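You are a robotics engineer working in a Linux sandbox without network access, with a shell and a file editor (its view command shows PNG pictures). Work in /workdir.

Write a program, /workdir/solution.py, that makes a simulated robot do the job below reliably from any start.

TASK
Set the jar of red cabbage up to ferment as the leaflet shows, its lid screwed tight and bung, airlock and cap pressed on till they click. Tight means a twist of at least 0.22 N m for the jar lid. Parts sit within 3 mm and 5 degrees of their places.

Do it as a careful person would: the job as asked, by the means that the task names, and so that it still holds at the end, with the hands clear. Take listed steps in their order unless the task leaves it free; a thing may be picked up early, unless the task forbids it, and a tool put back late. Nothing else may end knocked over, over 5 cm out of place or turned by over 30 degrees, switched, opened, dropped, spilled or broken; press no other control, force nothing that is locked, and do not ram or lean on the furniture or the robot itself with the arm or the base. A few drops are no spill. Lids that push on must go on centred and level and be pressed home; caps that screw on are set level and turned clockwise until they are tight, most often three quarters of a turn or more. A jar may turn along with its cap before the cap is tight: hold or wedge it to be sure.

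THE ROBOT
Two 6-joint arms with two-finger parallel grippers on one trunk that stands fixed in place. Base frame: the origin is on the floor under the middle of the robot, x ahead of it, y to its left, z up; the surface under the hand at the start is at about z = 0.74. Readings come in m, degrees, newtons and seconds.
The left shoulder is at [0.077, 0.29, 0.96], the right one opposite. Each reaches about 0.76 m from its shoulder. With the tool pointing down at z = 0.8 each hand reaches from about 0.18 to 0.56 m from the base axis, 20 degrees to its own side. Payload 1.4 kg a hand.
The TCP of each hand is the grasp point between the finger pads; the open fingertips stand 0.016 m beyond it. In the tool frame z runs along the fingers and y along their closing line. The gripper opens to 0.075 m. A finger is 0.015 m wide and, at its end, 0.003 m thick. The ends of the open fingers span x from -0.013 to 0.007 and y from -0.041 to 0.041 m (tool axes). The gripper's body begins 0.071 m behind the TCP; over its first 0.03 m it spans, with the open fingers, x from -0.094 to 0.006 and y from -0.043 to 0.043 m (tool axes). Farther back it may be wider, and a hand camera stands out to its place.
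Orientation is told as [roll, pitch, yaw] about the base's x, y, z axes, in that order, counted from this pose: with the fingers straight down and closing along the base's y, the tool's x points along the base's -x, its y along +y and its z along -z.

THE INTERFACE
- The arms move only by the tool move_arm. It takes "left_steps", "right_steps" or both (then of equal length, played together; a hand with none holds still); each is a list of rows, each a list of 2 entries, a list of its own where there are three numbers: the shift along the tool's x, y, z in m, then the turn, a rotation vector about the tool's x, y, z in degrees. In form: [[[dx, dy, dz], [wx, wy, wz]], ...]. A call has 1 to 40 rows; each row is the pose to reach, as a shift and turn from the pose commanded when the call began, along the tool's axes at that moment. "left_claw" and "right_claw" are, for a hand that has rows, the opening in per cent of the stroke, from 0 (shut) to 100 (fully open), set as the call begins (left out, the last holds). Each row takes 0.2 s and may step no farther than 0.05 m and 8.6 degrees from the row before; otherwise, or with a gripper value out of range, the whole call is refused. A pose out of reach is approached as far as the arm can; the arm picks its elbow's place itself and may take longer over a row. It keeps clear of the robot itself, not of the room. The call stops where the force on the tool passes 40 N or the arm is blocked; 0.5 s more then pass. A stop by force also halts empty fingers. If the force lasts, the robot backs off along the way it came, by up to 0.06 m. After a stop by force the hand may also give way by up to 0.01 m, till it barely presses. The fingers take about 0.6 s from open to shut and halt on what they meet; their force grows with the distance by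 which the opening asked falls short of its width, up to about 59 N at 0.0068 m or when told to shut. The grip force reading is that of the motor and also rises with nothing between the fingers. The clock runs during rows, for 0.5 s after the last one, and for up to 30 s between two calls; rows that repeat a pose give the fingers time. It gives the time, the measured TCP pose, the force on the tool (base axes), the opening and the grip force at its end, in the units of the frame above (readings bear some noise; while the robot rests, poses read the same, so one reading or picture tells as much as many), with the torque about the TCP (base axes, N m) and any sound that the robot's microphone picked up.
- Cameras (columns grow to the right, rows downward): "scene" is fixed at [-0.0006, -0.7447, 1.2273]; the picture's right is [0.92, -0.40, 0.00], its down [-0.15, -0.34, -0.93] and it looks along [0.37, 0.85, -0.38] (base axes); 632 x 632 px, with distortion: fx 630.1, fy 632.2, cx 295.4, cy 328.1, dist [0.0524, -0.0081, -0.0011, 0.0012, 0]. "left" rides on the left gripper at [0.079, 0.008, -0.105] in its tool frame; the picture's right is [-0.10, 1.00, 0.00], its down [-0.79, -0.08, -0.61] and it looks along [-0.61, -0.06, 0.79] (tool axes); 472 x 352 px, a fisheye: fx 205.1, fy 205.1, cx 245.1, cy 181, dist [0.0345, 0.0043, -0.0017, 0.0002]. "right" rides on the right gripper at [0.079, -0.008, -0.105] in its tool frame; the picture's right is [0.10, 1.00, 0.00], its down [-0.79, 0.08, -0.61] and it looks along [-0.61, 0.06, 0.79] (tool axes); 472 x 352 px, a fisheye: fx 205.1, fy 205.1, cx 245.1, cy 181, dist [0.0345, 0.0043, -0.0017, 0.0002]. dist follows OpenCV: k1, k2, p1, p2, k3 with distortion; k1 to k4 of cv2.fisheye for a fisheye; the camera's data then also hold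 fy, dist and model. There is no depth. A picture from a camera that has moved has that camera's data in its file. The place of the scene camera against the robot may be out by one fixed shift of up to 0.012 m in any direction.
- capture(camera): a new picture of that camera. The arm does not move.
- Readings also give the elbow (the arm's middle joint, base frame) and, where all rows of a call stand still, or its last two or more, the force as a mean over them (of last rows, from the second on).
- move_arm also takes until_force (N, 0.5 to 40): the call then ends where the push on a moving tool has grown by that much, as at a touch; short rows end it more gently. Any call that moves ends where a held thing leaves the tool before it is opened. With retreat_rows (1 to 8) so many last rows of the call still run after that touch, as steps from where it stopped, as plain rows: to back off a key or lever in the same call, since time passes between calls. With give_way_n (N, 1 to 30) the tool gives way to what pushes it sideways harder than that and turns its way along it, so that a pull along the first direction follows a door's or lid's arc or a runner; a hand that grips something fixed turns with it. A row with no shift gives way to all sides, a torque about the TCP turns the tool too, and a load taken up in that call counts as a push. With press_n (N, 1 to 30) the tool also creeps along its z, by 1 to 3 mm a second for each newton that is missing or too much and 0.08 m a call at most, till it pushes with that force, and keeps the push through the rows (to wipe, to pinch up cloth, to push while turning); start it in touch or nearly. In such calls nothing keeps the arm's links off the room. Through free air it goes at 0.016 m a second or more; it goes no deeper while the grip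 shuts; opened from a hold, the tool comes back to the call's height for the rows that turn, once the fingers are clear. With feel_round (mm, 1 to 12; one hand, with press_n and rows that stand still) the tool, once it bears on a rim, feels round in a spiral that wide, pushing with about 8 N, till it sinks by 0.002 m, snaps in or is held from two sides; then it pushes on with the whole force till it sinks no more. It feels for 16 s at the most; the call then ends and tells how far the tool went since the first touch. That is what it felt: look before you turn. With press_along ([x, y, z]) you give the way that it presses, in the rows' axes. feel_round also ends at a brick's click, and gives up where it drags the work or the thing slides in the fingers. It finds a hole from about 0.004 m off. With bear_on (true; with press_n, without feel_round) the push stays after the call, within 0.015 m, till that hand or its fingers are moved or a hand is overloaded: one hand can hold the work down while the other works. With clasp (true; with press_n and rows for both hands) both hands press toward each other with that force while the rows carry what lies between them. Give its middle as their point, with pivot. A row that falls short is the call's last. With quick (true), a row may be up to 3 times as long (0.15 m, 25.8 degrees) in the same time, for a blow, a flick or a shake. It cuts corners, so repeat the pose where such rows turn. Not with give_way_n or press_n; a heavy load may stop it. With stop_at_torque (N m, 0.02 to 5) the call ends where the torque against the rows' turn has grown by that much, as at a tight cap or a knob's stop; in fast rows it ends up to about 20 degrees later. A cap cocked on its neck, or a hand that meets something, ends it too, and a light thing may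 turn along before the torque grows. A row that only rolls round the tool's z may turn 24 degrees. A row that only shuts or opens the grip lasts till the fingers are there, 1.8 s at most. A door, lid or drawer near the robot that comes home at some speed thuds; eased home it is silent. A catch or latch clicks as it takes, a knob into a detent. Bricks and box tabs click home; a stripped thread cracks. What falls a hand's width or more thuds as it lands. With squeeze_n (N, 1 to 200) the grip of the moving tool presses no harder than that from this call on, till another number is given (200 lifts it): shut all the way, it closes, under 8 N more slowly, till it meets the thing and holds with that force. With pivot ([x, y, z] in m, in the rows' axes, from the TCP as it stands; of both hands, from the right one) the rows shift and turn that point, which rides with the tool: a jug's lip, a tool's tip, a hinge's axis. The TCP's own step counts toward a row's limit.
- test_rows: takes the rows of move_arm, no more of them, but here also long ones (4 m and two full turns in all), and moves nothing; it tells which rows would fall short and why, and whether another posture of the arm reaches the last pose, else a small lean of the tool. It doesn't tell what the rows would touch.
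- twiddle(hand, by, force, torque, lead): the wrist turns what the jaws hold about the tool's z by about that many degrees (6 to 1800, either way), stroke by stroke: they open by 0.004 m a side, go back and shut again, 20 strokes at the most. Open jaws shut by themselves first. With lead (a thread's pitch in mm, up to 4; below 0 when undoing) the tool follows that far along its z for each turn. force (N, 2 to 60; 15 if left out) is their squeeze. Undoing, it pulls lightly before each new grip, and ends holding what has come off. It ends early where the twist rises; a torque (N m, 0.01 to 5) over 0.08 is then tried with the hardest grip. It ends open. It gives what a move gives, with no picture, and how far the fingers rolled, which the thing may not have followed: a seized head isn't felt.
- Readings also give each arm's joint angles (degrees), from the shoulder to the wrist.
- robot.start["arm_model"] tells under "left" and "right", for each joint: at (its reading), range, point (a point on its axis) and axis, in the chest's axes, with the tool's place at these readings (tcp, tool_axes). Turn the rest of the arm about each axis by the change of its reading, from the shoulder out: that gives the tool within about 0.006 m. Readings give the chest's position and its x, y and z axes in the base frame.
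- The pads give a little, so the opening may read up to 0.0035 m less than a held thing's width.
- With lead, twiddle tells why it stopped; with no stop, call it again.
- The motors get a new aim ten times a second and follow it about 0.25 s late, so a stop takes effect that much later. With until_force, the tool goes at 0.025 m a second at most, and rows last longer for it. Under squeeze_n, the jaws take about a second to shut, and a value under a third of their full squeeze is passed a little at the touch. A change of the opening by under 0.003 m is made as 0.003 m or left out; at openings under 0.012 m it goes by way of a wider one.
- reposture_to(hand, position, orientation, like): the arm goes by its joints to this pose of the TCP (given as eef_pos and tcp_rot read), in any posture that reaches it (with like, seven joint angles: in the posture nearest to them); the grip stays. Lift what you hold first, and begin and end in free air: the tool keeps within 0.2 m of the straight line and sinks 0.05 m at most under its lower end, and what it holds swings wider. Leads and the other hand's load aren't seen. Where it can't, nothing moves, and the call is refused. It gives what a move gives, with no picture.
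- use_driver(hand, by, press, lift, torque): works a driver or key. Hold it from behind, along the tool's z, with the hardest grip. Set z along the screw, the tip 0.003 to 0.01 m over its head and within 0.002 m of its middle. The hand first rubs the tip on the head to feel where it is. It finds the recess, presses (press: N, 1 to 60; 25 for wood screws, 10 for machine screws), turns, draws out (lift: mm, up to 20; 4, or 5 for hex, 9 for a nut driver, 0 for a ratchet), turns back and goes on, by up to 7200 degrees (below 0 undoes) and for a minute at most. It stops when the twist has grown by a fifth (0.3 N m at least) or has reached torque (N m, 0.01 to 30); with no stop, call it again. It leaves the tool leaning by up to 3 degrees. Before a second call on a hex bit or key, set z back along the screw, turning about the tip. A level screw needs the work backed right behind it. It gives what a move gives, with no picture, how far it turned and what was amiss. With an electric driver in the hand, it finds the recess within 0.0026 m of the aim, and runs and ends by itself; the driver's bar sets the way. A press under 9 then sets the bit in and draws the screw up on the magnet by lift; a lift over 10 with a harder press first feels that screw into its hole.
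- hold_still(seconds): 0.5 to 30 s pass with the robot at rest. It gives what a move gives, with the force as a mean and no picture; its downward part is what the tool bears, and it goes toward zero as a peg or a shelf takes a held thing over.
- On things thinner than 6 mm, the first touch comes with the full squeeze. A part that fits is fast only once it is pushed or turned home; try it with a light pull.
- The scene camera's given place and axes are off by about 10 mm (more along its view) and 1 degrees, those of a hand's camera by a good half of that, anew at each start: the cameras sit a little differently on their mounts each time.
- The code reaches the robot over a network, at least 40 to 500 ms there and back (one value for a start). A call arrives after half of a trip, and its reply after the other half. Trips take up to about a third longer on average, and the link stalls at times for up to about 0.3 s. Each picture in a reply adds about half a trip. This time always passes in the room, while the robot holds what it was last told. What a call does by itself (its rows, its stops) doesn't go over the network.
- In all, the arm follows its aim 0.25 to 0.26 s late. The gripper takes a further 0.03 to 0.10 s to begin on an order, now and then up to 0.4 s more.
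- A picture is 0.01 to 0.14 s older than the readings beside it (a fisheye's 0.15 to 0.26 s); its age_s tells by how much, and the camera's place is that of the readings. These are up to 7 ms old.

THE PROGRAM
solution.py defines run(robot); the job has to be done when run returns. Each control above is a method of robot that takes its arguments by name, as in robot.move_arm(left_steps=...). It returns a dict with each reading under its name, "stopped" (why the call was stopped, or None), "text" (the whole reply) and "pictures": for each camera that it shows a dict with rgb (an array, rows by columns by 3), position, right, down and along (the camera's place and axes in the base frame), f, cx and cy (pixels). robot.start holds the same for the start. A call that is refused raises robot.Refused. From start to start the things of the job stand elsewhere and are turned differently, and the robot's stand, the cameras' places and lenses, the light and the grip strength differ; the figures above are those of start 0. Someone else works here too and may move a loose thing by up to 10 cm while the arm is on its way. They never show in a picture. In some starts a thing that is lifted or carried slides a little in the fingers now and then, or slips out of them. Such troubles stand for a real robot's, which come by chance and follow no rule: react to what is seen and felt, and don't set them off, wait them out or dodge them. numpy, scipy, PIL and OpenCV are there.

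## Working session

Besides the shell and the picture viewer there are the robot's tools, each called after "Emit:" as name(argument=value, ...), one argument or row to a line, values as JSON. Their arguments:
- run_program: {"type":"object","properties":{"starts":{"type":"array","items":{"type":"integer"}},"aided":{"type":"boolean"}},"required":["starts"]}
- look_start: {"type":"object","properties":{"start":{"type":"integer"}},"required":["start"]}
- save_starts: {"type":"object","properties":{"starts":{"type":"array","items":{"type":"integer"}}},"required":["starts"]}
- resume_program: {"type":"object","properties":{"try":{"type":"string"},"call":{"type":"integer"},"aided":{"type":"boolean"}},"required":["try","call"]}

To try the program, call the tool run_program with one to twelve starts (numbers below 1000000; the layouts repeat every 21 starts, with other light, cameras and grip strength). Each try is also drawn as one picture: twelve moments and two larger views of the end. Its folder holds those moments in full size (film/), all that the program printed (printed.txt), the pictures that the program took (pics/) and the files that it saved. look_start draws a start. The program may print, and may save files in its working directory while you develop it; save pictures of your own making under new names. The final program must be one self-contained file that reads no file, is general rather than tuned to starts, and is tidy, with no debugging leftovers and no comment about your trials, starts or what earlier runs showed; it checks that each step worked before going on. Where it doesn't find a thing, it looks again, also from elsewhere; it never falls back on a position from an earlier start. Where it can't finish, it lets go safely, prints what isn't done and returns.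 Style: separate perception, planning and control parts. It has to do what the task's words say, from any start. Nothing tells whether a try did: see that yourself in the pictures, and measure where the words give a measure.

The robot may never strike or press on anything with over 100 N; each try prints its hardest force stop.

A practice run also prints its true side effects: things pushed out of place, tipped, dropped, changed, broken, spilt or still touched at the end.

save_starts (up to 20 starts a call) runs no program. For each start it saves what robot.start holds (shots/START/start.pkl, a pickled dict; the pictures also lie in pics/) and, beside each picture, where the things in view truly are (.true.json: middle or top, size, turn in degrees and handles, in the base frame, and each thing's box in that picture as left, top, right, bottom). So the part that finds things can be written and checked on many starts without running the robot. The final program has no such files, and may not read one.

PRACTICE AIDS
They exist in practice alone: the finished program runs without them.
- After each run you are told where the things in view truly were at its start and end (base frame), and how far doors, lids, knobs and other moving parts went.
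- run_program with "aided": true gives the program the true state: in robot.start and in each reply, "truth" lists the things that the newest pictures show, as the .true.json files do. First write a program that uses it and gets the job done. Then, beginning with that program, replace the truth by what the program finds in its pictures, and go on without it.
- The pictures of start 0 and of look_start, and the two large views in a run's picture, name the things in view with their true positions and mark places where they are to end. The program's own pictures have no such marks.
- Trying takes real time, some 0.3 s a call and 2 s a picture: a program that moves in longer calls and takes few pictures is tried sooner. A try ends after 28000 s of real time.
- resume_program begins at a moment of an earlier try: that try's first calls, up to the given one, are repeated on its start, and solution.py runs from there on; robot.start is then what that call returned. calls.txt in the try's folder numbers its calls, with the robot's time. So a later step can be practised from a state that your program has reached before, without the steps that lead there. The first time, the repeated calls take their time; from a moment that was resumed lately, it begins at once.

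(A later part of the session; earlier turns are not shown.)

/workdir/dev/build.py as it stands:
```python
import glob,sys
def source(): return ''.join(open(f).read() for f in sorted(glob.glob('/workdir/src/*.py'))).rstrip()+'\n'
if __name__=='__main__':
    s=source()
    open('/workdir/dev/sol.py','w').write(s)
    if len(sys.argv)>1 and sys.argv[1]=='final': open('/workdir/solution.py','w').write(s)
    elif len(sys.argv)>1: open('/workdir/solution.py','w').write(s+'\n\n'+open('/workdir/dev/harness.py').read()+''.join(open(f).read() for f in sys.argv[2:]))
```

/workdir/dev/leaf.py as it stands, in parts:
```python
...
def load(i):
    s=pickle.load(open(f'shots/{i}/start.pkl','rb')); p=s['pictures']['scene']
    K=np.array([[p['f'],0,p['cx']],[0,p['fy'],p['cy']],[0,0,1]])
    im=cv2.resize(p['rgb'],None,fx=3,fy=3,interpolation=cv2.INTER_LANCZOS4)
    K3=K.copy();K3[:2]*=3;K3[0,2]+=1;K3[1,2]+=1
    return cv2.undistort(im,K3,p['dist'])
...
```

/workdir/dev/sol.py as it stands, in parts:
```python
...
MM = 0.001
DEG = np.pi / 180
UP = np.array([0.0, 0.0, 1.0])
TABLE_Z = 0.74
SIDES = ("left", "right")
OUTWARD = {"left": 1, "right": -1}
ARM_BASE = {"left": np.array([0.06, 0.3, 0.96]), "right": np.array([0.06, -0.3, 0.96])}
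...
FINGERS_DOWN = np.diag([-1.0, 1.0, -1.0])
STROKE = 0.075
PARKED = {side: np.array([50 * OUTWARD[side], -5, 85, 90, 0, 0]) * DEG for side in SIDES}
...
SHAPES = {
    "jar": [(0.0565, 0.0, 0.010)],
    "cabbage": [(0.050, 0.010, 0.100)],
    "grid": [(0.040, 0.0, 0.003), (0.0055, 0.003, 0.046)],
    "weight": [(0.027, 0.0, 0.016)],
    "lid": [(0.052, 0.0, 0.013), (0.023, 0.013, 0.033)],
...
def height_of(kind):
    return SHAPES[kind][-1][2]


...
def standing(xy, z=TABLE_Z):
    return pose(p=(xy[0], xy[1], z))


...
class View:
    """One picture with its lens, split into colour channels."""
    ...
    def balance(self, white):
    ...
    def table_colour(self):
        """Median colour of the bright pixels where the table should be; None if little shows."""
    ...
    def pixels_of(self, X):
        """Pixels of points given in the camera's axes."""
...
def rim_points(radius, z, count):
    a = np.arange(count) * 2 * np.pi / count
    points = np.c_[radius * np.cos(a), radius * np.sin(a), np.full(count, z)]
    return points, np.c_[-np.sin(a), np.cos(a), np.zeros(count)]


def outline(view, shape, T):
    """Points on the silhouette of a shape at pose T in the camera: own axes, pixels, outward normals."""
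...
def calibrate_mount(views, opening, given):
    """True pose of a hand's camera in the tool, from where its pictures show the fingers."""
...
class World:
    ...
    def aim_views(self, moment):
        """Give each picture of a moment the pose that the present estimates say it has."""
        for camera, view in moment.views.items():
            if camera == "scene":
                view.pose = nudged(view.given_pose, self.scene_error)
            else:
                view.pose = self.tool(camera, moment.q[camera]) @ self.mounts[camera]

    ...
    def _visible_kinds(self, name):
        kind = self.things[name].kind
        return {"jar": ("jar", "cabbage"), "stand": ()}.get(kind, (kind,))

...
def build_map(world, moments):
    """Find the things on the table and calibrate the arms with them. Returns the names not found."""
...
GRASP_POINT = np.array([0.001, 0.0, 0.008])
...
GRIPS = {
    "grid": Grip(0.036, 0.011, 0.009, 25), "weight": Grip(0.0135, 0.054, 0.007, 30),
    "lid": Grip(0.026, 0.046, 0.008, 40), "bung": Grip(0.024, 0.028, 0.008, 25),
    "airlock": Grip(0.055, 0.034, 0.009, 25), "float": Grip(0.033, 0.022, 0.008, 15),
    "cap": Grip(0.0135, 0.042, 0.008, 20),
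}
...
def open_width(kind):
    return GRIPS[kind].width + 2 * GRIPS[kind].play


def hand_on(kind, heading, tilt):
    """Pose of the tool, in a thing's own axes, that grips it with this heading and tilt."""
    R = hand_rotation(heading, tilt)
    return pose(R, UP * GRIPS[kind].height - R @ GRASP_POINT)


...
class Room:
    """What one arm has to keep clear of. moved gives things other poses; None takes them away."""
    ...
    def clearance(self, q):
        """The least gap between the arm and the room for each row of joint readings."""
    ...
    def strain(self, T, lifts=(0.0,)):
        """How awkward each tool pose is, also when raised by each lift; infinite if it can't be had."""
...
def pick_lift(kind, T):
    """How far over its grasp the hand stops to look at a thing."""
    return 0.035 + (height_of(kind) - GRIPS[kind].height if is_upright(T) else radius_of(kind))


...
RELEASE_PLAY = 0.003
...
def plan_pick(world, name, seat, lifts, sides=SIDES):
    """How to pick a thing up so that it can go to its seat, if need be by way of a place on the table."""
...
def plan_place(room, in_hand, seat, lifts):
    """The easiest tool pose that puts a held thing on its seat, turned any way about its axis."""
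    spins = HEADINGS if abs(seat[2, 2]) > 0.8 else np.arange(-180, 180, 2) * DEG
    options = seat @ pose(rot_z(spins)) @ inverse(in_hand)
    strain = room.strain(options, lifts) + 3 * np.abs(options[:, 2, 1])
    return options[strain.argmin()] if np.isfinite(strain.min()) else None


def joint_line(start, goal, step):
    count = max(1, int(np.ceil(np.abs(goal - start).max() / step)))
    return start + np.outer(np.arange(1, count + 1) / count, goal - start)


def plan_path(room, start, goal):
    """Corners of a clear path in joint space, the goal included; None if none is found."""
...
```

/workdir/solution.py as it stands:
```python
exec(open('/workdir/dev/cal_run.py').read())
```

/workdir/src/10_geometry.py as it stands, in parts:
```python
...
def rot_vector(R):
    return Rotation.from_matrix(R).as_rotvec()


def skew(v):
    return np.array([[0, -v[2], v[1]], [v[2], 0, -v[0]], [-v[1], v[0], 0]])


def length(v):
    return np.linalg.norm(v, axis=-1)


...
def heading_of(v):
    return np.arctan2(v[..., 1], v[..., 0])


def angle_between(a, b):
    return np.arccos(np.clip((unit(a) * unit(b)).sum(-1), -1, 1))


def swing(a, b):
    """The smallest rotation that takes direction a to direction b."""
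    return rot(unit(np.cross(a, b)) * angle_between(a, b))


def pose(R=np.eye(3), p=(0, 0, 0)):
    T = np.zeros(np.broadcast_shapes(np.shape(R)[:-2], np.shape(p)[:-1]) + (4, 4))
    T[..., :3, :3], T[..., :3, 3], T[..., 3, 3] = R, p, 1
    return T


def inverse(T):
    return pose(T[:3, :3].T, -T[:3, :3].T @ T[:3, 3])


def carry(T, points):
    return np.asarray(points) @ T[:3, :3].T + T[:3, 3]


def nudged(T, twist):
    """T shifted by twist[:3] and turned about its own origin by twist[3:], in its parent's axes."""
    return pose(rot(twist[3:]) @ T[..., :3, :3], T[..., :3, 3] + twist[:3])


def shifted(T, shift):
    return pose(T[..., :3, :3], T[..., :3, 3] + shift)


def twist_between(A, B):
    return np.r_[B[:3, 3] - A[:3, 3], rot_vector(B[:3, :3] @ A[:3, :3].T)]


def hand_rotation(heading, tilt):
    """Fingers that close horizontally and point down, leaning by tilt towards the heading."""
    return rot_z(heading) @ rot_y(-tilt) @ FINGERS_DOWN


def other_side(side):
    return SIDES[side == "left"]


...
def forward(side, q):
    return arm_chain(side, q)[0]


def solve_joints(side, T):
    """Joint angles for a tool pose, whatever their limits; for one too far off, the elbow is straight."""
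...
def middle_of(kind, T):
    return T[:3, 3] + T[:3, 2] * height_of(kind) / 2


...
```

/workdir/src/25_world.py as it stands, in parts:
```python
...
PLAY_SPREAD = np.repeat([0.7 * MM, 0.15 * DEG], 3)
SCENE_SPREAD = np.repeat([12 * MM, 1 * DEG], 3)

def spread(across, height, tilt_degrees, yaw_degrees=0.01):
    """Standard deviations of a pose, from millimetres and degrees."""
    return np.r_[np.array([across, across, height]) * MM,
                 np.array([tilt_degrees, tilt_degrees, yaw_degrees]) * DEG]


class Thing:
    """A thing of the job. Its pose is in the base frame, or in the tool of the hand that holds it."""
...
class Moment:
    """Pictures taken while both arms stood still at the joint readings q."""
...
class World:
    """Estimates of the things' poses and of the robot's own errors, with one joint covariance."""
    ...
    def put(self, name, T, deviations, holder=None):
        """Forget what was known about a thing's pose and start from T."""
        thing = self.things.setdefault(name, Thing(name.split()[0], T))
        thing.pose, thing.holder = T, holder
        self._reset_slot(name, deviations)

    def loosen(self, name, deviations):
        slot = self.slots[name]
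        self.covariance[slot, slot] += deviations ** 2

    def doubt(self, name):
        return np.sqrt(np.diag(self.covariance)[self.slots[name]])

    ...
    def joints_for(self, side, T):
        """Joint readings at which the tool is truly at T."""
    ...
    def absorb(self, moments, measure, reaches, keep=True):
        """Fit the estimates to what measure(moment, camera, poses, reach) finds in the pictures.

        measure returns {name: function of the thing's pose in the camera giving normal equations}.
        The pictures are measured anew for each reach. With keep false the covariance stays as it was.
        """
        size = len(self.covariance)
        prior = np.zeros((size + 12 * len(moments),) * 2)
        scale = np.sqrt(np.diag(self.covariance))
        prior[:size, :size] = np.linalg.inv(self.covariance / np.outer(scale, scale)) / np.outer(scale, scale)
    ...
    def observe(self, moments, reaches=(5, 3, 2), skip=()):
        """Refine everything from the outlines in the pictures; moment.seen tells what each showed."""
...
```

```bash
cd /workdir && cat > src/40_control.py <<'EOF'
# =============================================================================
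# Control: moving, gripping and looking
# =============================================================================


class Trouble(Exception):
    """Something did not go as planned; the step may be tried anew."""


def read_pose(reply, side):
    R = Rotation.from_euler("xyz", reply[side + "_tcp_rot"], degrees=True).as_matrix()
    return pose(R @ FINGERS_DOWN, reply[side + "_eef_pos"])


def as_row(T):
    return [T[:3, 3].tolist(), (rot_vector(T[:3, :3]) / DEG).tolist()]


STILL = as_row(np.eye(4))


class Rig:
    """The robot's arms and cameras. The tool poses that it takes and gives are true ones, as estimated."""

    def __init__(self, robot, world):
        self.robot, self.world = robot, world
        self.opening = dict.fromkeys(SIDES, STROKE)
        self.white = {}
        self._note(robot.start)
        self.given_mounts = {side: inverse(self.read[side]) @ View(robot.start["pictures"][side]).given_pose
                             for side in SIDES}

    def _note(self, reply):
        self.reply = reply
        self.read = {side: read_pose(reply, side) for side in SIDES}
        self.q = {side: solve_joints(side, self.read[side]) for side in SIDES}

    def tool(self, side):
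        return self.world.tool(side, self.q[side])

    def pose_of(self, name):
        return self.world.pose_of(name, self.q)

    def width(self, side):
        return self.reply[side + "_grip_width"]

    def force(self, side):
        return np.array(self.reply.get(side + "_mean force", self.reply[side + "_force"]))

    def room(self, side, **options):
        return Room(self.world, side, max(self.opening[side], self.width(side)), self.q, **options)

    def moment_of(self, pictures):
        views = {}
        for camera, picture in pictures.items():
            view = views[camera] = View(picture)
            if camera in SIDES:
                self.read[camera] = view.given_pose @ inverse(self.given_mounts[camera])
                self.q[camera] = solve_joints(camera, self.read[camera])
            white = view.table_colour()
            if white is not None:
                self.white[camera] = white
            view.balance(self.white.get(camera, np.array([200.0, 190.0, 165.0])))
        return Moment(dict(self.q), views)

    def capture(self, *cameras):
        return self.moment_of({camera: self.robot.capture(camera=camera)["pictures"][camera] for camera in cameras})

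    def command(self, side, rows, opening=None, **options):
        """One call of move_arm; returns why it stopped early, if it did."""
        if opening is not None:
            self.opening[side] = opening
            options[side + "_claw"] = float(np.clip(100 * opening / STROKE, 0, 100))
        self._note(self.robot.move_arm(**{side + "_steps": rows}, **options))
        return self.reply["stopped"]

    def follow(self, side, path, rest=2, opening=None, **options):
        """Run through rows of joint readings and rest at the last one."""
        path = list(path) + [path[-1]] * rest
        while path:
            part, path = path[:40], path[40:]
            rows = inverse(self.read[side]) @ forward(side, np.array(part))
            stopped = self.command(side, [as_row(T) for T in rows], opening, **options)
            if stopped:
                return stopped
            opening = None
        return None

    def line(self, side, goal, step=0.012, **options):
        """Move the tool straight to a pose."""
        start = self.tool(side)
        twist = twist_between(start, goal)
        count = int(max(length(twist[:3]) / step, length(twist[3:]) / (3 * DEG))) + 1
        poses = np.array([nudged(start, twist * (i + 1) / count) for i in range(count)])
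        return self.follow(side, self.world.joints_for(side, poses), **options)

    def settle(self, side, goal, tolerance=0.7 * MM, point=GRASP_POINT):
        """Move to a pose close by, and again while friction leaves a point of the tool off sideways."""
        for _ in range(4):
            self.line(side, goal)
            if length((carry(self.tool(side), point) - carry(goal, point))[:2]) < tolerance:
                break

    def travel(self, side, goal, opening=None):
        """Go to joint readings by a way that is clear of the room."""
        room = self.room(side)
        room.opening = max(room.opening, opening or 0)
        corners = plan_path(room, self.q[side], goal)
        if corners is None:
            raise Trouble("no clear way for the " + side + " arm")
        path = [self.q[side]]
        for corner in corners:
            tools = forward(side, joint_line(path[-1], corner, 1 * DEG))
            steps = np.array([twist_between(a, b) for a, b in zip(tools, tools[1:])] + [np.zeros(6)])
            fastest = max(length(steps[:, :3]).max() / 0.035, length(steps[:, 3:]).max() / (7 * DEG), 1 / 6)
            path += list(joint_line(path[-1], corner, 1 * DEG / fastest)) + [corner]
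        stopped = self.follow(side, path[1:], opening=opening)
        if stopped:
            raise Trouble("the " + side + " arm was stopped on its way: " + str(stopped))

    def go(self, side, T, opening=None):
        self.travel(side, self.world.joints_for(side, T), opening)

    def park(self, side):
        if np.abs(self.q[side] - PARKED[side]).max() > 2 * DEG:
            self.travel(side, PARKED[side])

    def shut(self, side, squeeze):
        self.command(side, [STILL] * 3, 0.0, squeeze_n=squeeze)
        return self.width(side)

    def open(self, side, opening):
        self.command(side, [STILL] * 2, opening)


EOF
cat > src/50_task.py <<'EOF'
# =============================================================================
# The task
# =============================================================================

# Poses to survey the table from, for the left arm: bearing and distance from its base, height, twist, tilt.
SURVEY_POSES = ((-35, 0.22, 1.03, -30, 0), (-25, 0.30, 1.04, 0, 10), (-10, 0.40, 1.05, 35, 25),
                (10, 0.28, 1.03, -40, 5), (30, 0.22, 1.03, 0, 0))


def survey_joints(side, bearing, distance, height, twist, tilt):
    bearing, twist = OUTWARD[side] * bearing * DEG, OUTWARD[side] * twist * DEG
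    place = np.r_[ARM_BASE[side][:2] + distance * np.array([np.cos(bearing), np.sin(bearing)]), height]
    return solve_joints(side, pose(hand_rotation(bearing + twist, tilt * DEG), place))


class Job:
    def __init__(self, robot):
        self.world = World()
        self.rig = Rig(robot, self.world)
        self.first = self.rig.moment_of(robot.start["pictures"])

    def survey(self):
        rig, world = self.rig, self.world
        moments = [self.first]
        rig.park("right")
        for side in SIDES:
            for values in SURVEY_POSES:
                rig.travel(side, survey_joints(side, *values))
                moments.append(rig.capture(side))
            rig.park(side)
            views = [moment.views[side] for moment in moments if side in moment.views]
            world.mounts[side] = calibrate_mount(views, rig.width(side), rig.given_mounts[side])
        self.first.views.pop("scene")
        return build_map(world, moments)

    def look(self, *cameras):
        moment = self.rig.capture(*cameras)
        self.world.observe([moment])
        return moment

    def pick(self, name, side, hand):
        rig, world = self.rig, self.world
        thing = world.things[name]
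        grip = GRIPS[thing.kind]
        hold = inverse(thing.pose) @ hand
        lift = UP * pick_lift(thing.kind, thing.pose)
        rig.park(other_side(side))
        rig.go(side, shifted(hand, lift), open_width(thing.kind))
        self.look(side)
        rig.line(side, shifted(thing.pose @ hold, lift / 3))
        self.look(side)
        rig.settle(side, thing.pose @ hold, 1.0 * MM)
        width = rig.shut(side, grip.squeeze)
        if not grip.width - 5 * MM < width < grip.width + 3 * MM:
            raise Trouble("the fingers missed the " + name)
        world.grip(name, side, rig.tool(side), grip.height)
        rig.line(side, shifted(rig.tool(side), lift))
        self.look(side)

    def bring(self, name, seat_of, lifts):
        rig, world = self.rig, self.world
        thing = world.things[name]
        side = thing.holder
        hand = plan_place(rig.room(side, laden=False), thing.pose, seat_of(), lifts)
        if hand is None:
            raise Trouble("no way to put the " + name + " in its place")
        rig.go(side, shifted(hand, UP * lifts[-1]))
        self.look(side)

    def hand_for(self, name, seat):
        """Tool pose near the present one at which a held thing is on the seat."""
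        thing = self.world.things[name]
        now = self.rig.pose_of(name)
        return pose(swing(now[:3, 2], seat[:3, 2]) @ now[:3, :3], seat[:3, 3]) @ inverse(thing.pose)

    def release(self, name, deviations):
        thing = self.world.things[name]
        side, T = thing.holder, self.rig.pose_of(name)
        self.rig.open(side, GRIPS[thing.kind].width + 2 * RELEASE_PLAY)
        self.world.put(name, T, deviations)


def run(robot):
    Job(robot).survey()
EOF
python3 - <<'EOF'
s=open('/workdir/src/25_world.py').read()
s=s.replace('''    def loosen(self, name, deviations):
        slot = self.slots[name]
        self.covariance[slot, slot] += deviations ** 2
''','''    def loosen(self, name, deviations, height=0.0):
        """Allow for a shift of a thing and a turn about the point of its axis at this height."""
        lever = np.eye(6)
        lever[:3, 3:] = skew(height * self.things[name].pose[:3, 2])
        self.covariance[np.ix_(self.slots[name], self.slots[name])] += lever * deviations ** 2 @ lever.T

    def grip(self, name, side, tool, height):
        """A thing is now in a hand, whose pads have centred it and set it square."""
        T = inverse(tool) @ self.things[name].pose
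        held_point = carry(T, UP * height) * [1, 0, 1]
        R = swing(T[:3, 2], T[:3, 2] * [1, 0, 1]) @ T[:3, :3]
        self.put(name, pose(R, held_point - height * R[:, 2]), np.full(6, 1e-4), side)
        self.loosen(name, IN_HAND_SPREAD, height)
''')
s=s.replace('SCENE_SPREAD = ','IN_HAND_SPREAD = np.r_[np.array([1, 0.3, 1]) * MM, np.array([0.4, 1.5, 0.4]) * DEG]\nSCENE_SPREAD = ')
open('/workdir/src/25_world.py','w').write(s)
EOF
cat > dev/harness.py <<'EOF'
# ---------------------------------------------------------------- dev harness
import pickle as _pk, sys as _sys, traceback as _tb, time as _time
np.set_printoptions(precision=1,suppress=True,linewidth=200)
_NM={'pickle weight':'weight','jar lid':'lid','rubber bung':'bung','airlock float':'float','airlock cap':'cap','pickling jar':'jar','pressing grid':'grid','airlock':'airlock','airlock stand':'stand','leaflet':'leaflet'}
class Spy:
    def __init__(s,robot):
        s._r=robot;s.start=robot.start;s.Refused=robot.Refused;s.n=0;s.log=[('start',{},robot.start)];s.f=open('trace.txt','w');s.truth=robot.start.get('truth');s.looks=[]
    def say(s,*a):
        print(*a,file=s.f,flush=True)
    def __getattr__(s,name):
        fn=getattr(s._r,name)
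        def call(**kw):
            r=fn(**kw);s.n+=1;s.log.append((name,kw,r));s.truth=r.get('truth',s.truth)
            if name=='capture': s.say('#%d capture %s'%(s.n,kw['camera']));return r
            sd='left' if 'left_steps' in kw or kw.get('hand')=='left' else 'right'
            rows=kw.get(sd+'_steps');o={k:(np.round(v,2).tolist() if not isinstance(v,str) else v) for k,v in kw.items() if not k.endswith('_steps')}
            extra={k:v for k,v in r.items() if not k.startswith(('left','right','chest')) and k not in('t','text','pictures','truth','stopped')}
            s.say('#%d t%.0f %s %s n%d d%s %s -> p%s F%s M%s w%.1f g%.0f %s %s'%(s.n,r['t'],name[:4],sd[0],len(rows or []),np.array(rows[-1][0])*1000 if rows else '',o or '',np.array(r[sd+'_eef_pos'])*1000,np.array(r.get(sd+'_mean force',r[sd+'_force'])),r[sd+'_ft_torque'],r[sd+'_grip_width']*1000,r[sd+'_grasp_force'],'STOP '+str(r['stopped']) if r['stopped'] else '',extra or ''))
            return r
        return call
    def close(s):
        _pk.dump(s.log,open('log.pkl','wb'));_pk.dump(s.looks,open('looks.pkl','wb'))
def state_of(job):
    w=job.world
    d={k:v for k,v in w.__dict__.items() if k!='things'}
    d['things']={n:dict(t.__dict__) for n,t in w.things.items()}
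    return _pk.loads(_pk.dumps(dict(world=d,rig={k:v for k,v in job.rig.__dict__.items() if k in('opening','white','given_mounts')},job={k:v for k,v in job.__dict__.items() if k not in('world','rig','first','spy')})))
def world_from(d,w=None):
    w=w or World();w.__dict__.update(_pk.loads(_pk.dumps(d)));th=w.things;w.things={}
    for n,x in th.items():
        t=Thing(x['kind'],x['pose']);t.__dict__.update(x);w.things[n]=t
    return w
def checkpoint(job,tag):
    _pk.dump(state_of(job),open('state_%s.pkl'%tag,'wb'));print('checkpoint',tag,'call',job.spy.n);job.spy.say('== checkpoint',tag)
def restore(robot,path):
    st=_pk.load(open('/workdir/runs/'+path,'rb'));spy=Spy(robot)
    pics=_pk.load(open('/workdir/shots/0/start.pkl','rb'))['pictures']
    spy.start=dict(robot.start,pictures=pics)
    job=Job(spy);job.spy=spy;world_from(st['world'],job.world);job.rig.__dict__.update(st['rig']);job.__dict__.update(st['job']);job.rig._note(robot.start)
    return job
def fresh(robot):
    spy=Spy(robot);job=Job(spy);job.spy=spy;return job
def true_of(job,name):
    if not job.spy.truth or name not in job.world.things: return None
    k=job.world.things[name].kind;m=middle_of(k,job.rig.pose_of(name))
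    c=[x for x in job.spy.truth if _NM.get(x['name'])==k]
    return min(c,key=lambda x:np.linalg.norm(np.array(x['centre'])-m)) if c else None
def compare(job,name,ref='jar'):
    a,b=true_of(job,name),true_of(job,ref)
    if a is None or b is None: return name+' no truth'
    T=job.rig.pose_of(name);est=(middle_of(job.world.things[name].kind,T)-job.rig.pose_of(ref)[:3,3])*1000
    tr=(np.array(a['centre'])-np.r_[b['centre'][:2],b['foot_top_z'][0]])*1000
    return '%s true%s tilt%s est%s tilt%.1f err%s'%(name,tr,a['tilt'],est,angle_between(T[:3,2],UP)/DEG,est-tr)
_observe=World.observe
def _spy_observe(self,moments,*a,**k):
    job=_JOB[0]
    if job is None or len(moments)>1: return _observe(self,moments,*a,**k)
    before=state_of(job)['world'];r=_observe(self,moments,*a,**k);m=moments[0]
    job.spy.looks.append(dict(n=job.spy.n,q=m.q,cams=list(m.views),white=dict(job.rig.white),before=before,after=state_of(job)['world']))
    job.spy.say('   seen',' '.join('%s:%s'%(n,'/'.join('%.2f'%e.share for _,e in L)) for (c,n),L in m.seen.items()))
    for n,t in self.things.items():
        if t.holder: job.spy.say('   held',compare(job,n),'inhand',carry(t.pose,UP*GRIPS[t.kind].height)*1000,'sd',self.doubt(n)[:3]*1000)
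    return r
World.observe=_spy_observe
_JOB=[None]
def guarded(job,fn):
    _JOB[0]=job
    try: fn(job)
    except Exception: _tb.print_exc(file=_sys.stdout)
    finally: job.spy.close()
EOF
cat > dev/e1.py <<'EOF'
def steps(job):
    rig,w=job.rig,job.world
    print('missing',job.survey());checkpoint(job,'survey')
    jar=lambda h:(lambda:shifted(w.things['jar'].pose,UP*h))
    name='grid';lifts=(0,.02,.07)
    p=plan_pick(w,name,jar(.1)(),lifts);job.pick(name,p.side,p.hand);side=p.side
    job.bring(name,jar(.1),lifts)
    rig.settle(side,job.hand_for(name,jar(.157)()));job.look(side)
    rig.settle(side,job.hand_for(name,jar(.155)()))
    rig.line(side,job.hand_for(name,jar(.11)()));job.look(side,'scene') if 0 else job.look(side)
    for h in (.106,.103,.100,.097,.094):
        rig.line(side,job.hand_for(name,jar(h)()));rig.capture(side);print(h,compare(job,name),rig.force(side))
        if rig.force(side)[2]>8: break
    job.release(name,spread(1,2,1))
    rig.line(side,shifted(rig.tool(side),UP*.05));job.look(side);print(compare(job,name))
    rig.capture('scene')
    checkpoint(job,'grid')
def run(robot): guarded(fresh(robot),steps)
EOF
python3 dev/build.py dev dev/e1.py && python3 -c "import ast;ast.parse(open('solution.py').read())"
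```

```text
(no output)
```

Emit:
run_program(
  starts=[0],
  aided=true,
)

```text
start 0: the program ran to its end; ended at 83 s after 54 calls; force stops 0; side effects: none; picture: runs/006_start0/film.png
truly, at the start (base frame, m): pickling jar middle [0.513, 0.074, 0.815], turned 56.0 degrees; pressing grid middle [0.319, 0.179, 0.763], turned -15.0 degrees; pickle weight middle [0.341, 0.293, 0.748], turned 13.0 degrees; pickle weight middle [0.535, 0.238, 0.748], turned 48.0 degrees; airlock float middle [0.246, 0.07, 0.758], turned -41.0 degrees; jar lid middle [0.524, 0.382, 0.756], turned 165.0 degrees; rubber bung middle [0.426, -0.287, 0.755], turned -81.0 degrees; airlock middle [0.37, 0.044, 0.757], turned -75.0 degrees; airlock cap middle [0.349, -0.17, 0.748], turned -6.0 degrees; airlock stand middle [0.475, -0.08, 0.752], turned -90.0 degrees
truly, at the end (base frame, m): pickling jar middle [0.513, 0.074, 0.815], turned 56.0 degrees; pressing grid middle [0.514, 0.073, 0.863], turned -16.0 degrees; pickle weight middle [0.341, 0.293, 0.748], turned 13.0 degrees; pickle weight middle [0.535, 0.238, 0.748], turned 48.0 degrees; airlock float middle [0.246, 0.07, 0.758], turned -41.0 degrees; jar lid middle [0.524, 0.382, 0.756], turned 165.0 degrees; rubber bung middle [0.426, -0.287, 0.755], turned -81.0 degrees; airlock middle [0.37, 0.044, 0.757], turned -75.0 degrees; airlock cap middle [0.349, -0.17, 0.748], turned -6.0 degrees; airlock stand middle [0.475, -0.08, 0.752], turned -90.0 degrees; leaflet middle [0.746, 0.03, 0.873], turned -82.0 degrees
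missing []
checkpoint survey call 23
0.106 grid true[  0.   0. 126.] tilt1 est[ -0.1  -0.1 128.8] tilt0.4 err[-0.1 -0.1  2.8] [-1.4  0.4 -0.3]
0.103 grid true[  0.   0. 123.] tilt1 est[  0.4   0.8 126. ] tilt0.2 err[0.4 0.8 3. ] [ 2.  -0.8  2.5]
0.1 grid true[  1.  -1. 123.] tilt0 est[  0.3  -0.4 125. ] tilt0.2 err[-0.7  0.6  2. ] [-1.6  1.3  4.3]
0.097 grid true[  1.  -1. 123.] tilt0 est[  0.6  -0.1 123.7] tilt0.4 err[-0.4  0.9  0.7] [-0.3  0.3 10.8]
grid true[  1.  -1. 123.] tilt0 est[  1.6  -0.3 125.6] tilt1.3 err[0.6 0.7 2.6]
checkpoint grid call 54
```

```bash
cd /workdir && tail -48 runs/006_start0/trace.txt | cut -c1-260; ls runs/006_start0/pics | grep png | tail -14
cat > dev/mont.py <<'EOF'
import sys,glob,cv2,numpy as np
# mont.py run cols scale crop(x0,y0,x1,y1 or -) n1 n2 ...
run,cols,sc,crop=sys.argv[1],int(sys.argv[2]),float(sys.argv[3]),sys.argv[4]
import pickle
log=pickle.load(open(f'/workdir/runs/{run}/log.pkl','rb'))
ims=[]
for n in sys.argv[5:]:
    for cam,p in log[int(n)][2]['pictures'].items():
        im=p['rgb'][...,::-1].copy()
        if crop!='-' and cam!='scene':
            x0,y0,x1,y1=map(int,crop.split(','));im=im[y0:y1,x0:x1]
        im=cv2.resize(im,None,fx=sc,fy=sc,interpolation=cv2.INTER_CUBIC)
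        if ims and im.shape!=ims[0].shape: im=cv2.resize(im,ims[0].shape[1::-1],interpolation=cv2.INTER_AREA)
        cv2.putText(im,f'{n} {cam}',(4,14),0,0.5,(0,255,255),1);ims.append(im)
while len(ims)%cols: ims.append(ims[0]*0)
cv2.imwrite('/workdir/pics/m.png',np.vstack([np.hstack(ims[i:i+cols]) for i in range(0,len(ims),cols)]))
EOF
```

```text
#20 capture right
#21 t39 move r n12 d[105.8 -11.3  -9.5]  -> p[ 250.7 -410.5 1030.6] F[ 0.4 -0.2  0.1] M[-0.01, 0.0, -0.02] w75.1 g0  
#22 capture right
#23 t41 move r n7 d[  7.6 -76.5 -49.9]  -> p[ 233.1 -445.8 1052.3] F[-0.3  0.2 -0.4] M[-0.01, -0.05, -0.03] w75.1 g0  
== checkpoint survey
#24 t45 move r n5 d[  0.7 -38.8 -28.2]  -> p[ 227.7 -453.  1057.1] F[ 0.1  0.9 -1.8] M[0.02, -0.05, 0.01] w75.1 g0  
#25 t49 move l n16 d[ 110.1 -252.2  213.5] {'left_claw': 38.67} -> p[314.8 178.  827.1] F[-0.3 -0.2  0.4] M[-0.02, 0.0, 0.0] w29.5 g0  
#26 capture left
   seen jar:0.19/0.22 grid:0.92 weight 1:0.99 weight 2:1.00 lid:1.00 bung:0.89 airlock:0.69 float:1.00 cap:0.66
#27 t51 move l n5 d[ 9.9  0.3 25.3]  -> p[316.9 176.7 800.7] F[-0.1 -0.1  0.9] M[0.01, 0.0, -0.01] w29.5 g0  
#28 capture left
   seen jar:0.19/0.18 grid:0.85 weight 1:0.94 weight 2:1.00 lid:0.86 bung:0.84 airlock:0.63 float:1.00 cap:0.70
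#29 t53 move l n4 d[ 7.3  0.6 13.8]  -> p[316.2 177.8 784.7] F[ 0.2 -0.1  0.9] M[0.0, 0.02, 0.0] w29.5 g0  
#30 t54 move l n3 d[-0.8 -0.9  0.5]  -> p[315.9 176.5 784.4] F[-0.5  0.2  0.7] M[-0.01, 0.03, -0.02] w29.5 g0  
#31 t57 move l n3 d[0. 0. 0.] {'squeeze_n': 25, 'left_claw': 0.0} -> p[316.6 175.6 784.4] F[-0.1  0.1 -0.1] M[0.01, 0.0, -0.01] w11.0 g25  
#32 t58 move l n6 d[-18.7  -1.3 -40.1]  -> p[315.4 176.6 827.5] F[ 0.   0.1 -1.1] M[-0.01, -0.01, 0.02] w11.0 g25  
#33 capture left
   seen jar:0.16 grid:0.69 weight 1:0.99 weight 2:1.00 lid:1.00 bung:0.87 airlock:0.71 float:1.00 cap:0.94
   held grid true[-196.  105.   66.] tilt0 est[-197.1  107.6   68. ] tilt1.1 err[-1.1  2.6  2. ] inhand [1.2 0.2 6.2] sd [0.3 0.2 0.6]
#34 t64 move l n21 d[-256.5   -9.3  -15.6]  -> p[513.5  69.1 953.9] F[-1.9  0.9 -0.8] M[0.04, 0.0, -0.04] w11.0 g24  
#35 capture left
   seen grid:0.45 weight 2:0.44 bung:0.95 airlock:0.26 cap:1.00
   held grid true[  0.  -4. 192.] tilt1 est[ -0.3  -1.7 195.1] tilt0.4 err[-0.3  2.3  3.1] inhand [1.5 0.2 5.9] sd [0.2 0.1 0.5]
#36 t66 move l n4 d[ 7.2  1.9 13.3]  -> p[514.6  70.7 938.8] F[ 0.3 -0.2 -0.3] M[0.0, 0.0, 0.01] w11.0 g24  
#37 capture left
   seen grid:0.43 weight 2:0.53 bung:0.98 airlock:0.31 cap:1.00
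   held grid true[  1.  -2. 177.] tilt0 est[  0.3  -0.2 180.3] tilt0.3 err[-0.7  1.8  3.3] inhand [1.6 0.2 5.7] sd [0.2 0.1 0.4]
#38 t68 move l n3 d[1.4 0.1 1.8]  -> p[513.   71.2 934.6] F[ 1.6 -0.8  0.1] M[0.03, 0.01, 0.03] w11.0 g24  
#39 t69 move l n3 d[-2.2 -0.1 -0.9]  -> p[514.6  69.4 935.6] F[ 2.  -0.9  0.1] M[0.0, 0.04, 0.0] w11.0 g24  
#40 t70 move l n3 d[ 0.3  0.8 -1. ]  -> p[514.7  70.4 937.8] F[-1.8  0.6 -0.5] M[0.03, -0.03, 0.01] w11.0 g24  
#41 t72 move l n6 d[21.3  0.9 41.2]  -> p[512.9  71.4 893.2] F[-0.   0.1  0.3] M[-0.01, 0.01, -0.02] w11.0 g24  
#42 capture left
   seen jar:0.25 grid:0.45 weight 2:0.62 bung:0.96 airlock:0.41 cap:1.00
   held grid true[ -1.  -1. 132.] tilt1 est[ -0.4  -0.  134.1] tilt0.1 err[0.6 1.  2.1] inhand [1.6 0.2 5.5] sd [0.2 0.1 0.4]
#43 t74 move l n3 d[2.  0.3 4.7]  -> p[513.3  71.1 887.8] F[-1.4  0.4 -0.3] M[-0.02, -0.01, 0.0] w11.0 g25  
#44 capture left
#45 t75 move l n3 d[1.3 0.3 2.4]  -> p[513.9  72.1 884.9] F[ 2.  -0.8  2.5] M[0.06, 0.09, -0.03] w11.0 g25  
#46 capture left
#47 t77 move l n3 d[ 1.3 -0.8  2.7]  -> p[513.6  70.7 884. ] F[-1.6  1.3  4.3] M[-0.1, 0.08, -0.07] w11.0 g24  
#48 capture left
#49 t78 move l n3 d[2.6 0.4 4.2]  -> p[513.7  71.3 883. ] F[-0.3  0.3 10.8] M[0.01, 0.15, 0.02] w11.0 g24  
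#50 capture left
#51 t80 move l n2 d[0. 0. 0.] {'left_claw': 22.67} -> p[513.1  71.7 877.8] F[-0.7  0.4  2.7] M[0.02, 0.02, 0.0] w16.9 g0  
#52 t82 move l n7 d[-22.3  -1.1 -44.6]  -> p[513.4  71.5 925.2] F[-0.3  0.2 -0.9] M[-0.03, 0.0, 0.02] w16.9 g0  
#53 capture left
   seen jar:0.20/0.24 grid:0.75 weight 2:0.58 bung:0.93 airlock:0.35 cap:1.00
#54 capture scene
== checkpoint grid
025_right.png
028_right.png
033_left.png
036_left.png
042_left.png
045_left.png
047_left.png
053_left.png
055_left.png
058_left.png
060_left.png
062_left.png
066_left.png
067_scene.png
```

```bash
cd /workdir && python3 dev/mont.py 006_start0 3 1.2 - 26 33 35 42 50 53
```

```text
(no output)
```

View /workdir/pics/m.png

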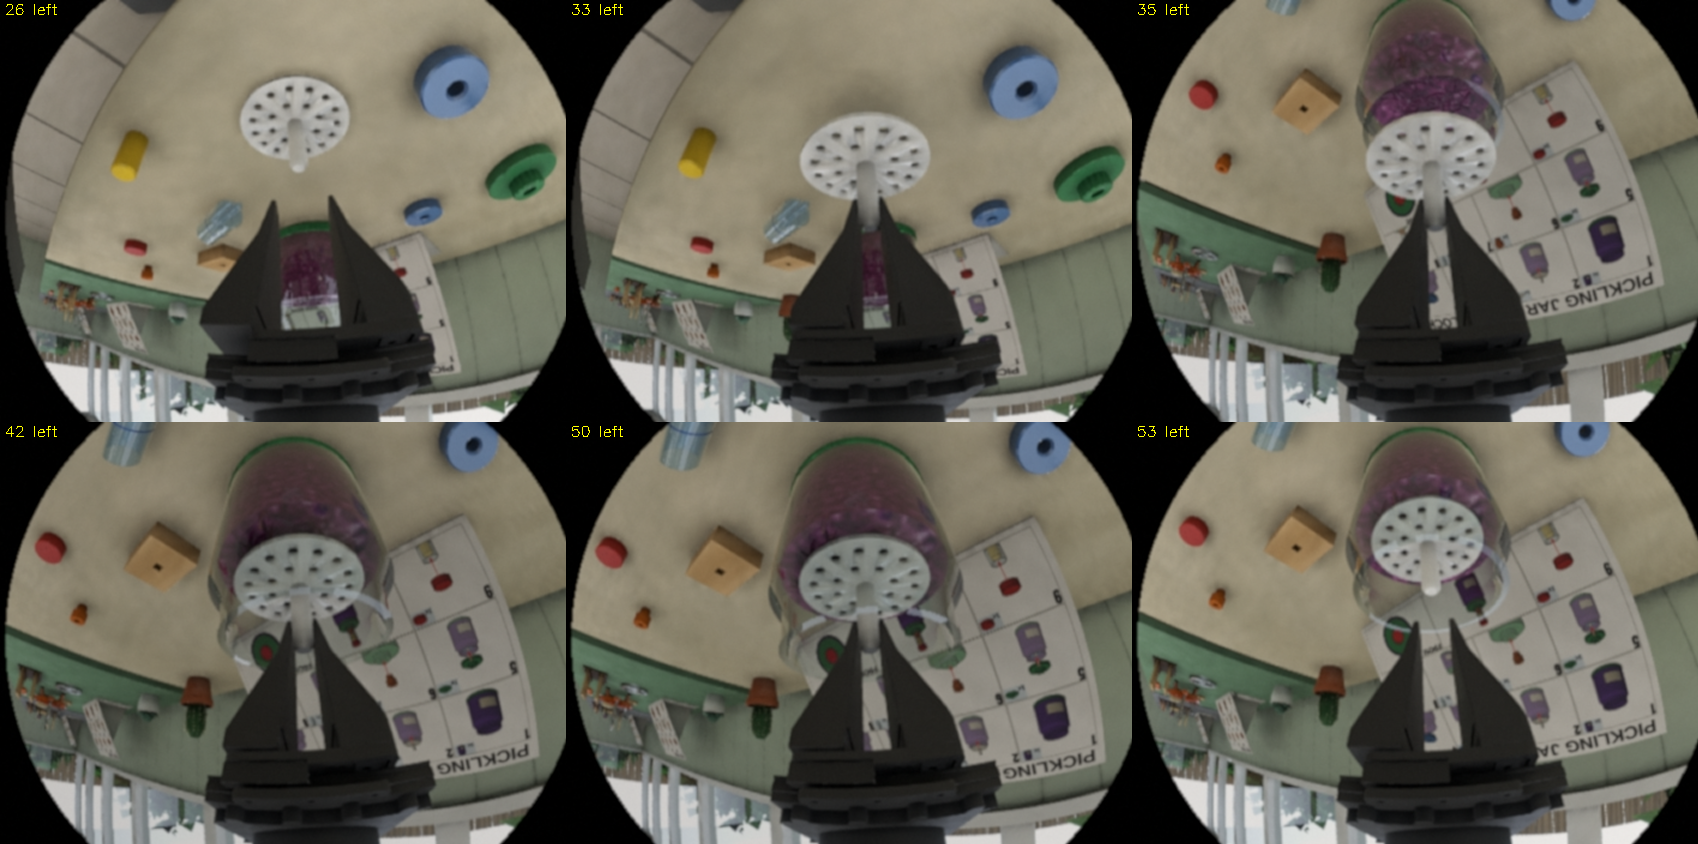

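```bash
cd /workdir && cat > dev/ov.py <<'EOF'
import sys,pickle
sys.path.insert(0,'/workdir/dev')
from sol import *
np.set_printoptions(precision=2,suppress=True,linewidth=190)
def world_from(d):
    w=World();w.__dict__.update(pickle.loads(pickle.dumps(d)));th=w.things;w.things={}
    for n,x in th.items():
        t=Thing(x['kind'],x['pose']);t.__dict__.update(x);w.things[n]=t
    return w
def load(run):
    return pickle.load(open(f'/workdir/runs/{run}/log.pkl','rb')),{l['n']:l for l in pickle.load(open(f'/workdir/runs/{run}/looks.pkl','rb'))}
def moment(log,l,when='after'):
    w=world_from(l[when]);views={}
    for k,c in enumerate(l['cams'][::-1]):
        v=View(log[l['n']-k][2]['pictures'][c]);v.balance(l['white'][c]);views[c]=v
    m=Moment(l['q'],views);w.aim_views(m);return w,m
def canvas(v,sc): return cv2.resize(v.rgb[...,::-1],None,fx=sc,fy=sc,interpolation=cv2.INTER_CUBIC)
def dots(im,px,sc,col):
    for p in px:
        p=((p+0.5)*sc-0.5)
        if 0<=p[0]<im.shape[1]-1 and 0<=p[1]<im.shape[0]-1: im[int(round(p[1])),int(round(p[0]))]=col
if __name__=='__main__':
    run,sc,crop,cols=sys.argv[1],int(sys.argv[2]),list(map(int,sys.argv[3].split(','))),int(sys.argv[4]);log,looks=load(run);ims=[]
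    for n in sys.argv[5:]:
        w,m=moment(log,looks[int(n)])
        for c,v in m.views.items():
            im=canvas(v,sc)
            for name,t in w.things.items():
                T=inverse(v.pose)@w.pose_of(name,m.q)
                for k in w._visible_kinds(name):
                    dots(im,outline(v,SHAPES[k],T)[1],sc,(0,255,255))
                if name=='jar':
                    for r,z in((0.043,.15),(0.048,.15)): dots(im,v.pixels_of(carry(T,rim_points(r,z,90)[0])),sc,(0,0,255))
            im=im[crop[1]*sc:crop[3]*sc,crop[0]*sc:crop[2]*sc].copy();cv2.putText(im,f'{n} {c}',(4,14),0,0.5,(0,255,255),1);ims.append(im)
    while len(ims)%cols: ims.append(ims[0]*0)
    cv2.imwrite('/workdir/pics/m.png',np.vstack([np.hstack(ims[i:i+cols]) for i in range(0,len(ims),cols)]))
EOF
python3 dev/ov.py 006_start0 4 150,0,340,200 2 35 53
cat > dev/e2.py <<'EOF'
def steps(job):
    rig,w=job.rig,job.world
    on=lambda n,h:(lambda:standing(carry(w.things[n].pose,UP*height_of(w.things[n].kind)),TABLE_Z+h))
    for name,low in(('weight 1',.103),('weight 2',.119)):
        lifts=(0,.035)
        p=plan_pick(w,name,on('grid',.134)(),lifts);job.pick(name,p.side,p.hand);side=p.side
        job.bring(name,on('grid',.134),lifts)
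        rig.line(side,job.hand_for(name,on('grid',.153)()));job.look(side)
        rig.settle(side,job.hand_for(name,on('grid',.150)()))
        room=Room(w,side,.06,rig.q,laden=False)
        hs=np.arange(.134,low,-.002);g=room.clearance(w.joints_for(side,np.array([job.hand_for(name,on('grid',h)()) for h in hs])));print(g*1000)
        h=hs[g>0.001][-1]
        rig.line(side,job.hand_for(name,on('grid',h)()),until_force=6);job.look(side);print(h,compare(job,name))
        job.release(name,spread(1,2,1))
        w.put(name,on('grid',low)(),spread(1.5,1,0.5))
        rig.line(side,shifted(rig.tool(side),UP*.05));job.look(side);print(compare(job,name),compare(job,'grid'))
    checkpoint(job,'weights')
    name='lid';lifts=(0,.035)
    p=plan_pick(w,name,on('jar',.14)(),lifts);job.pick(name,p.side,p.hand);side=p.side
    job.bring(name,on('jar',.14),lifts)
    rig.line(side,job.hand_for(name,on('jar',.158)()));job.look(side)
    rig.settle(side,job.hand_for(name,on('jar',.155)()))
    checkpoint(job,'lidabove')
    for h in np.arange(.152,.13,-.002):
        rig.line(side,job.hand_for(name,on('jar',h)()));rig.capture(side);print('%.3f'%h,compare(job,name),rig.force(side))
        if rig.force(side)[2]>8: break
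    checkpoint(job,'lidon')
def run(robot): guarded(restore(robot,'006_start0/state_grid.pkl'),steps)
EOF
python3 dev/build.py dev dev/e2.py
```

```text
(no output)
```

View /workdir/pics/m.png

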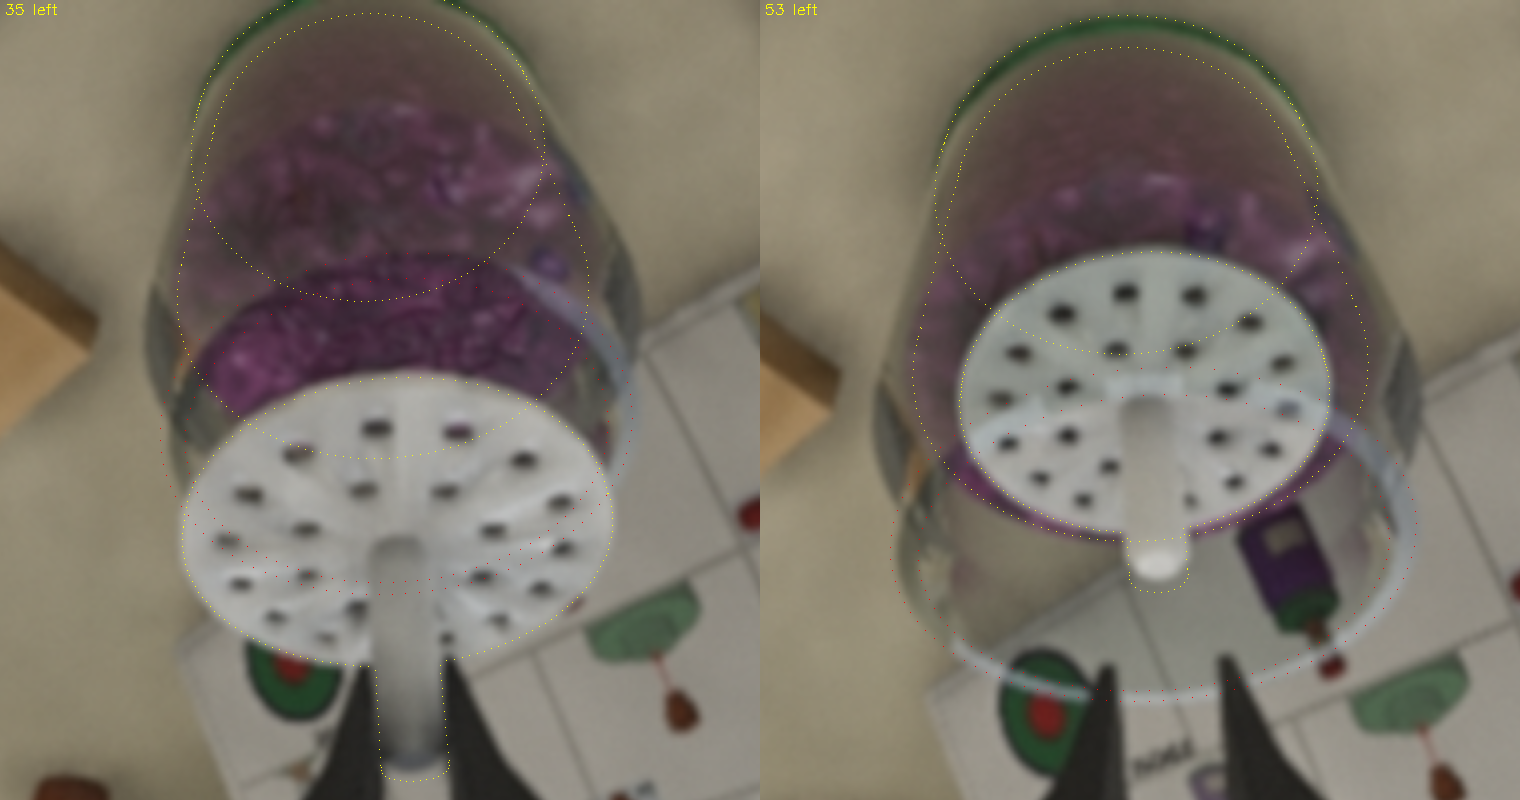

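Emit:
resume_program(
  try="006_start0",
  call=54,
  aided=true,
)

```text
start 0: the program ran to its end; ended at 170 s after 64 calls; force stops 0; side effects: pj lid is still touched; picture: runs/007_start0/film.png
truly, at the start (base frame, m): pickling jar middle [0.513, 0.074, 0.815], turned 56.0 degrees; pressing grid middle [0.319, 0.179, 0.763], turned -15.0 degrees; pickle weight middle [0.341, 0.293, 0.748], turned 13.0 degrees; pickle weight middle [0.535, 0.238, 0.748], turned 48.0 degrees; airlock float middle [0.246, 0.07, 0.758], turned -41.0 degrees; jar lid middle [0.524, 0.382, 0.756], turned 165.0 degrees; rubber bung middle [0.426, -0.287, 0.755], turned -81.0 degrees; airlock middle [0.37, 0.044, 0.757], turned -75.0 degrees; airlock cap middle [0.349, -0.17, 0.748], turned -6.0 degrees; airlock stand middle [0.475, -0.08, 0.752], turned -90.0 degrees
truly, at the end (base frame, m): pickling jar middle [0.512, 0.073, 0.815], turned 56.0 degrees; pressing grid middle [0.513, 0.072, 0.863], turned -15.0 degrees; pickle weight middle [0.512, 0.071, 0.852], turned -19.0 degrees; pickle weight middle [0.513, 0.071, 0.868], turned 28.0 degrees; airlock float middle [0.246, 0.07, 0.758], turned -41.0 degrees; jar lid middle [0.512, 0.073, 0.903], turned 126.0 degrees; rubber bung middle [0.426, -0.287, 0.755], turned -81.0 degrees; airlock middle [0.37, 0.044, 0.757], turned -75.0 degrees; airlock cap middle [0.349, -0.17, 0.748], turned -6.0 degrees; airlock stand middle [0.475, -0.08, 0.752], turned -90.0 degrees; leaflet middle [0.746, 0.03, 0.873], turned -82.0 degrees
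[ 5.9  5.8  5.4  4.8  4.3  3.3  2.7  2.6  2.6  1.5 -0.3 -2.  -3.5 -4.4 -4.5 -4.5]
0.11599999999999999 weight 1 true[  0.  -1. 126.] tilt1 est[  2.7  -1.5 125.4] tilt0.1 err[ 2.7 -0.5 -0.6]
weight 1 true[  0.  -1. 112.] tilt0 est[  0.2   0.6 110.4] tilt0.1 err[ 0.2  1.6 -1.6] grid true[  1.  -1. 123.] tilt0 est[  1.8  -0.2 125.4] tilt1.7 err[0.8 0.8 2.4]
[5.5 5.4 5.4 4.8 3.7 2.7 2.2 2.1]
0.12 weight 2 true[  1.  -1. 129.] tilt1 est[  3.3  -1.6 128.2] tilt0.3 err[ 2.3 -0.6 -0.8]
weight 2 true[  1.  -1. 128.] tilt0 est[  1.6  -0.4 127. ] tilt0.3 err[ 0.6  0.6 -1. ] grid true[  1.  -1. 123.] tilt0 est[  1.7  -0.2 125.3] tilt1.7 err[0.7 0.8 2.3]
checkpoint weights call 39
checkpoint lidabove call 54
0.152 lid true[ -1.  -2. 167.] tilt1 est[  0.5   0.  167.7] tilt0.4 err[1.5 2.  0.7] [ 0.5 -0.5  0.3]
0.150 lid true[  0.   0. 163.] tilt0 est[ -0.5  -0.9 165. ] tilt0.4 err[-0.5 -0.9  2. ] [ 1.2 -0.1  2.1]
0.148 lid true[  0.   0. 163.] tilt0 est[ -0.3  -1.2 164.8] tilt0.3 err[-0.3 -1.2  1.8] [ 2.1 -0.6  2.4]
0.146 lid true[  0.   0. 163.] tilt0 est[ -0.2  -1.1 163.8] tilt0.3 err[-0.2 -1.1  0.8] [-2.9  2.   3.1]
0.144 lid true[  0.   0. 163.] tilt0 est[ -0.3  -0.4 163.2] tilt0.3 err[-0.3 -0.4  0.2] [-1.5  1.1 10.4]
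checkpoint lidon call 64
```

```bash
cd /workdir && cat > dev/e3.py <<'EOF'
def steps(job):
    rig,w=job.rig,job.world;side='left';name='lid'
    job.release(name,spread(1,1,0.5))
    tilt=30*DEG
    def hand(h): return standing(w.things['lid'].pose[:3,3],w.things['lid'].pose[2,3])@hand_on('lid',h,tilt)
    hs=np.arange(-180,180,5)*DEG
    s=Room(w,side,.062,rig.q,laden=False).strain(hand(hs));ok=hs[s<2.0];print(ok[[0,-1]]/DEG)
    mid=ok.mean();hi,lo=min(ok[-1],mid+45*DEG),max(ok[0],mid-45*DEG)
    def arc(a,b,**k):
        n=int(abs(a-b)/(5*DEG))+1
        return rig.follow(side,w.joints_for(side,hand(np.linspace(a,b,n+1)[1:])),**k)
    rig.open(side,.064)
    now=heading_of(rig.tool(side)[:3,2])
    for k in range(6):
        arc(now,hi);job.look(side);rig.settle(side,hand(hi),1*MM);rig.shut(side,40);now=hi
        for b in np.linspace(hi,lo,4)[1:]:
            st=arc(now,b,stop_at_torque=0.4);now=heading_of(rig.tool(side)[:3,2]);rig.capture(side)
            a,j=true_of(job,'lid'),true_of(job,'jar')
            print(k,'h%.0f'%(now/DEG),'lid',a['yaw'],a['centre'],a['tilt'],'jar',j['yaw'],j['centre'][:2],j['tilt'],rig.force(side),rig.reply[side+'_ft_torque'],'w%.1f'%(rig.width(side)*1000),st,rig.reply.get('sound'))
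            if st: break
        if st: break
        rig.open(side,.064)
    print(rig.reply['text'])
    checkpoint(job,'turned')
def run(robot): guarded(restore(robot,'007_start0/state_lidon.pkl'),steps)
EOF
python3 dev/build.py dev dev/e3.py; tail -3 runs/007_start0/calls.txt
```

```text
116 168.2 s capture
117 169.6 s move_arm
118 169.8 s capture
```

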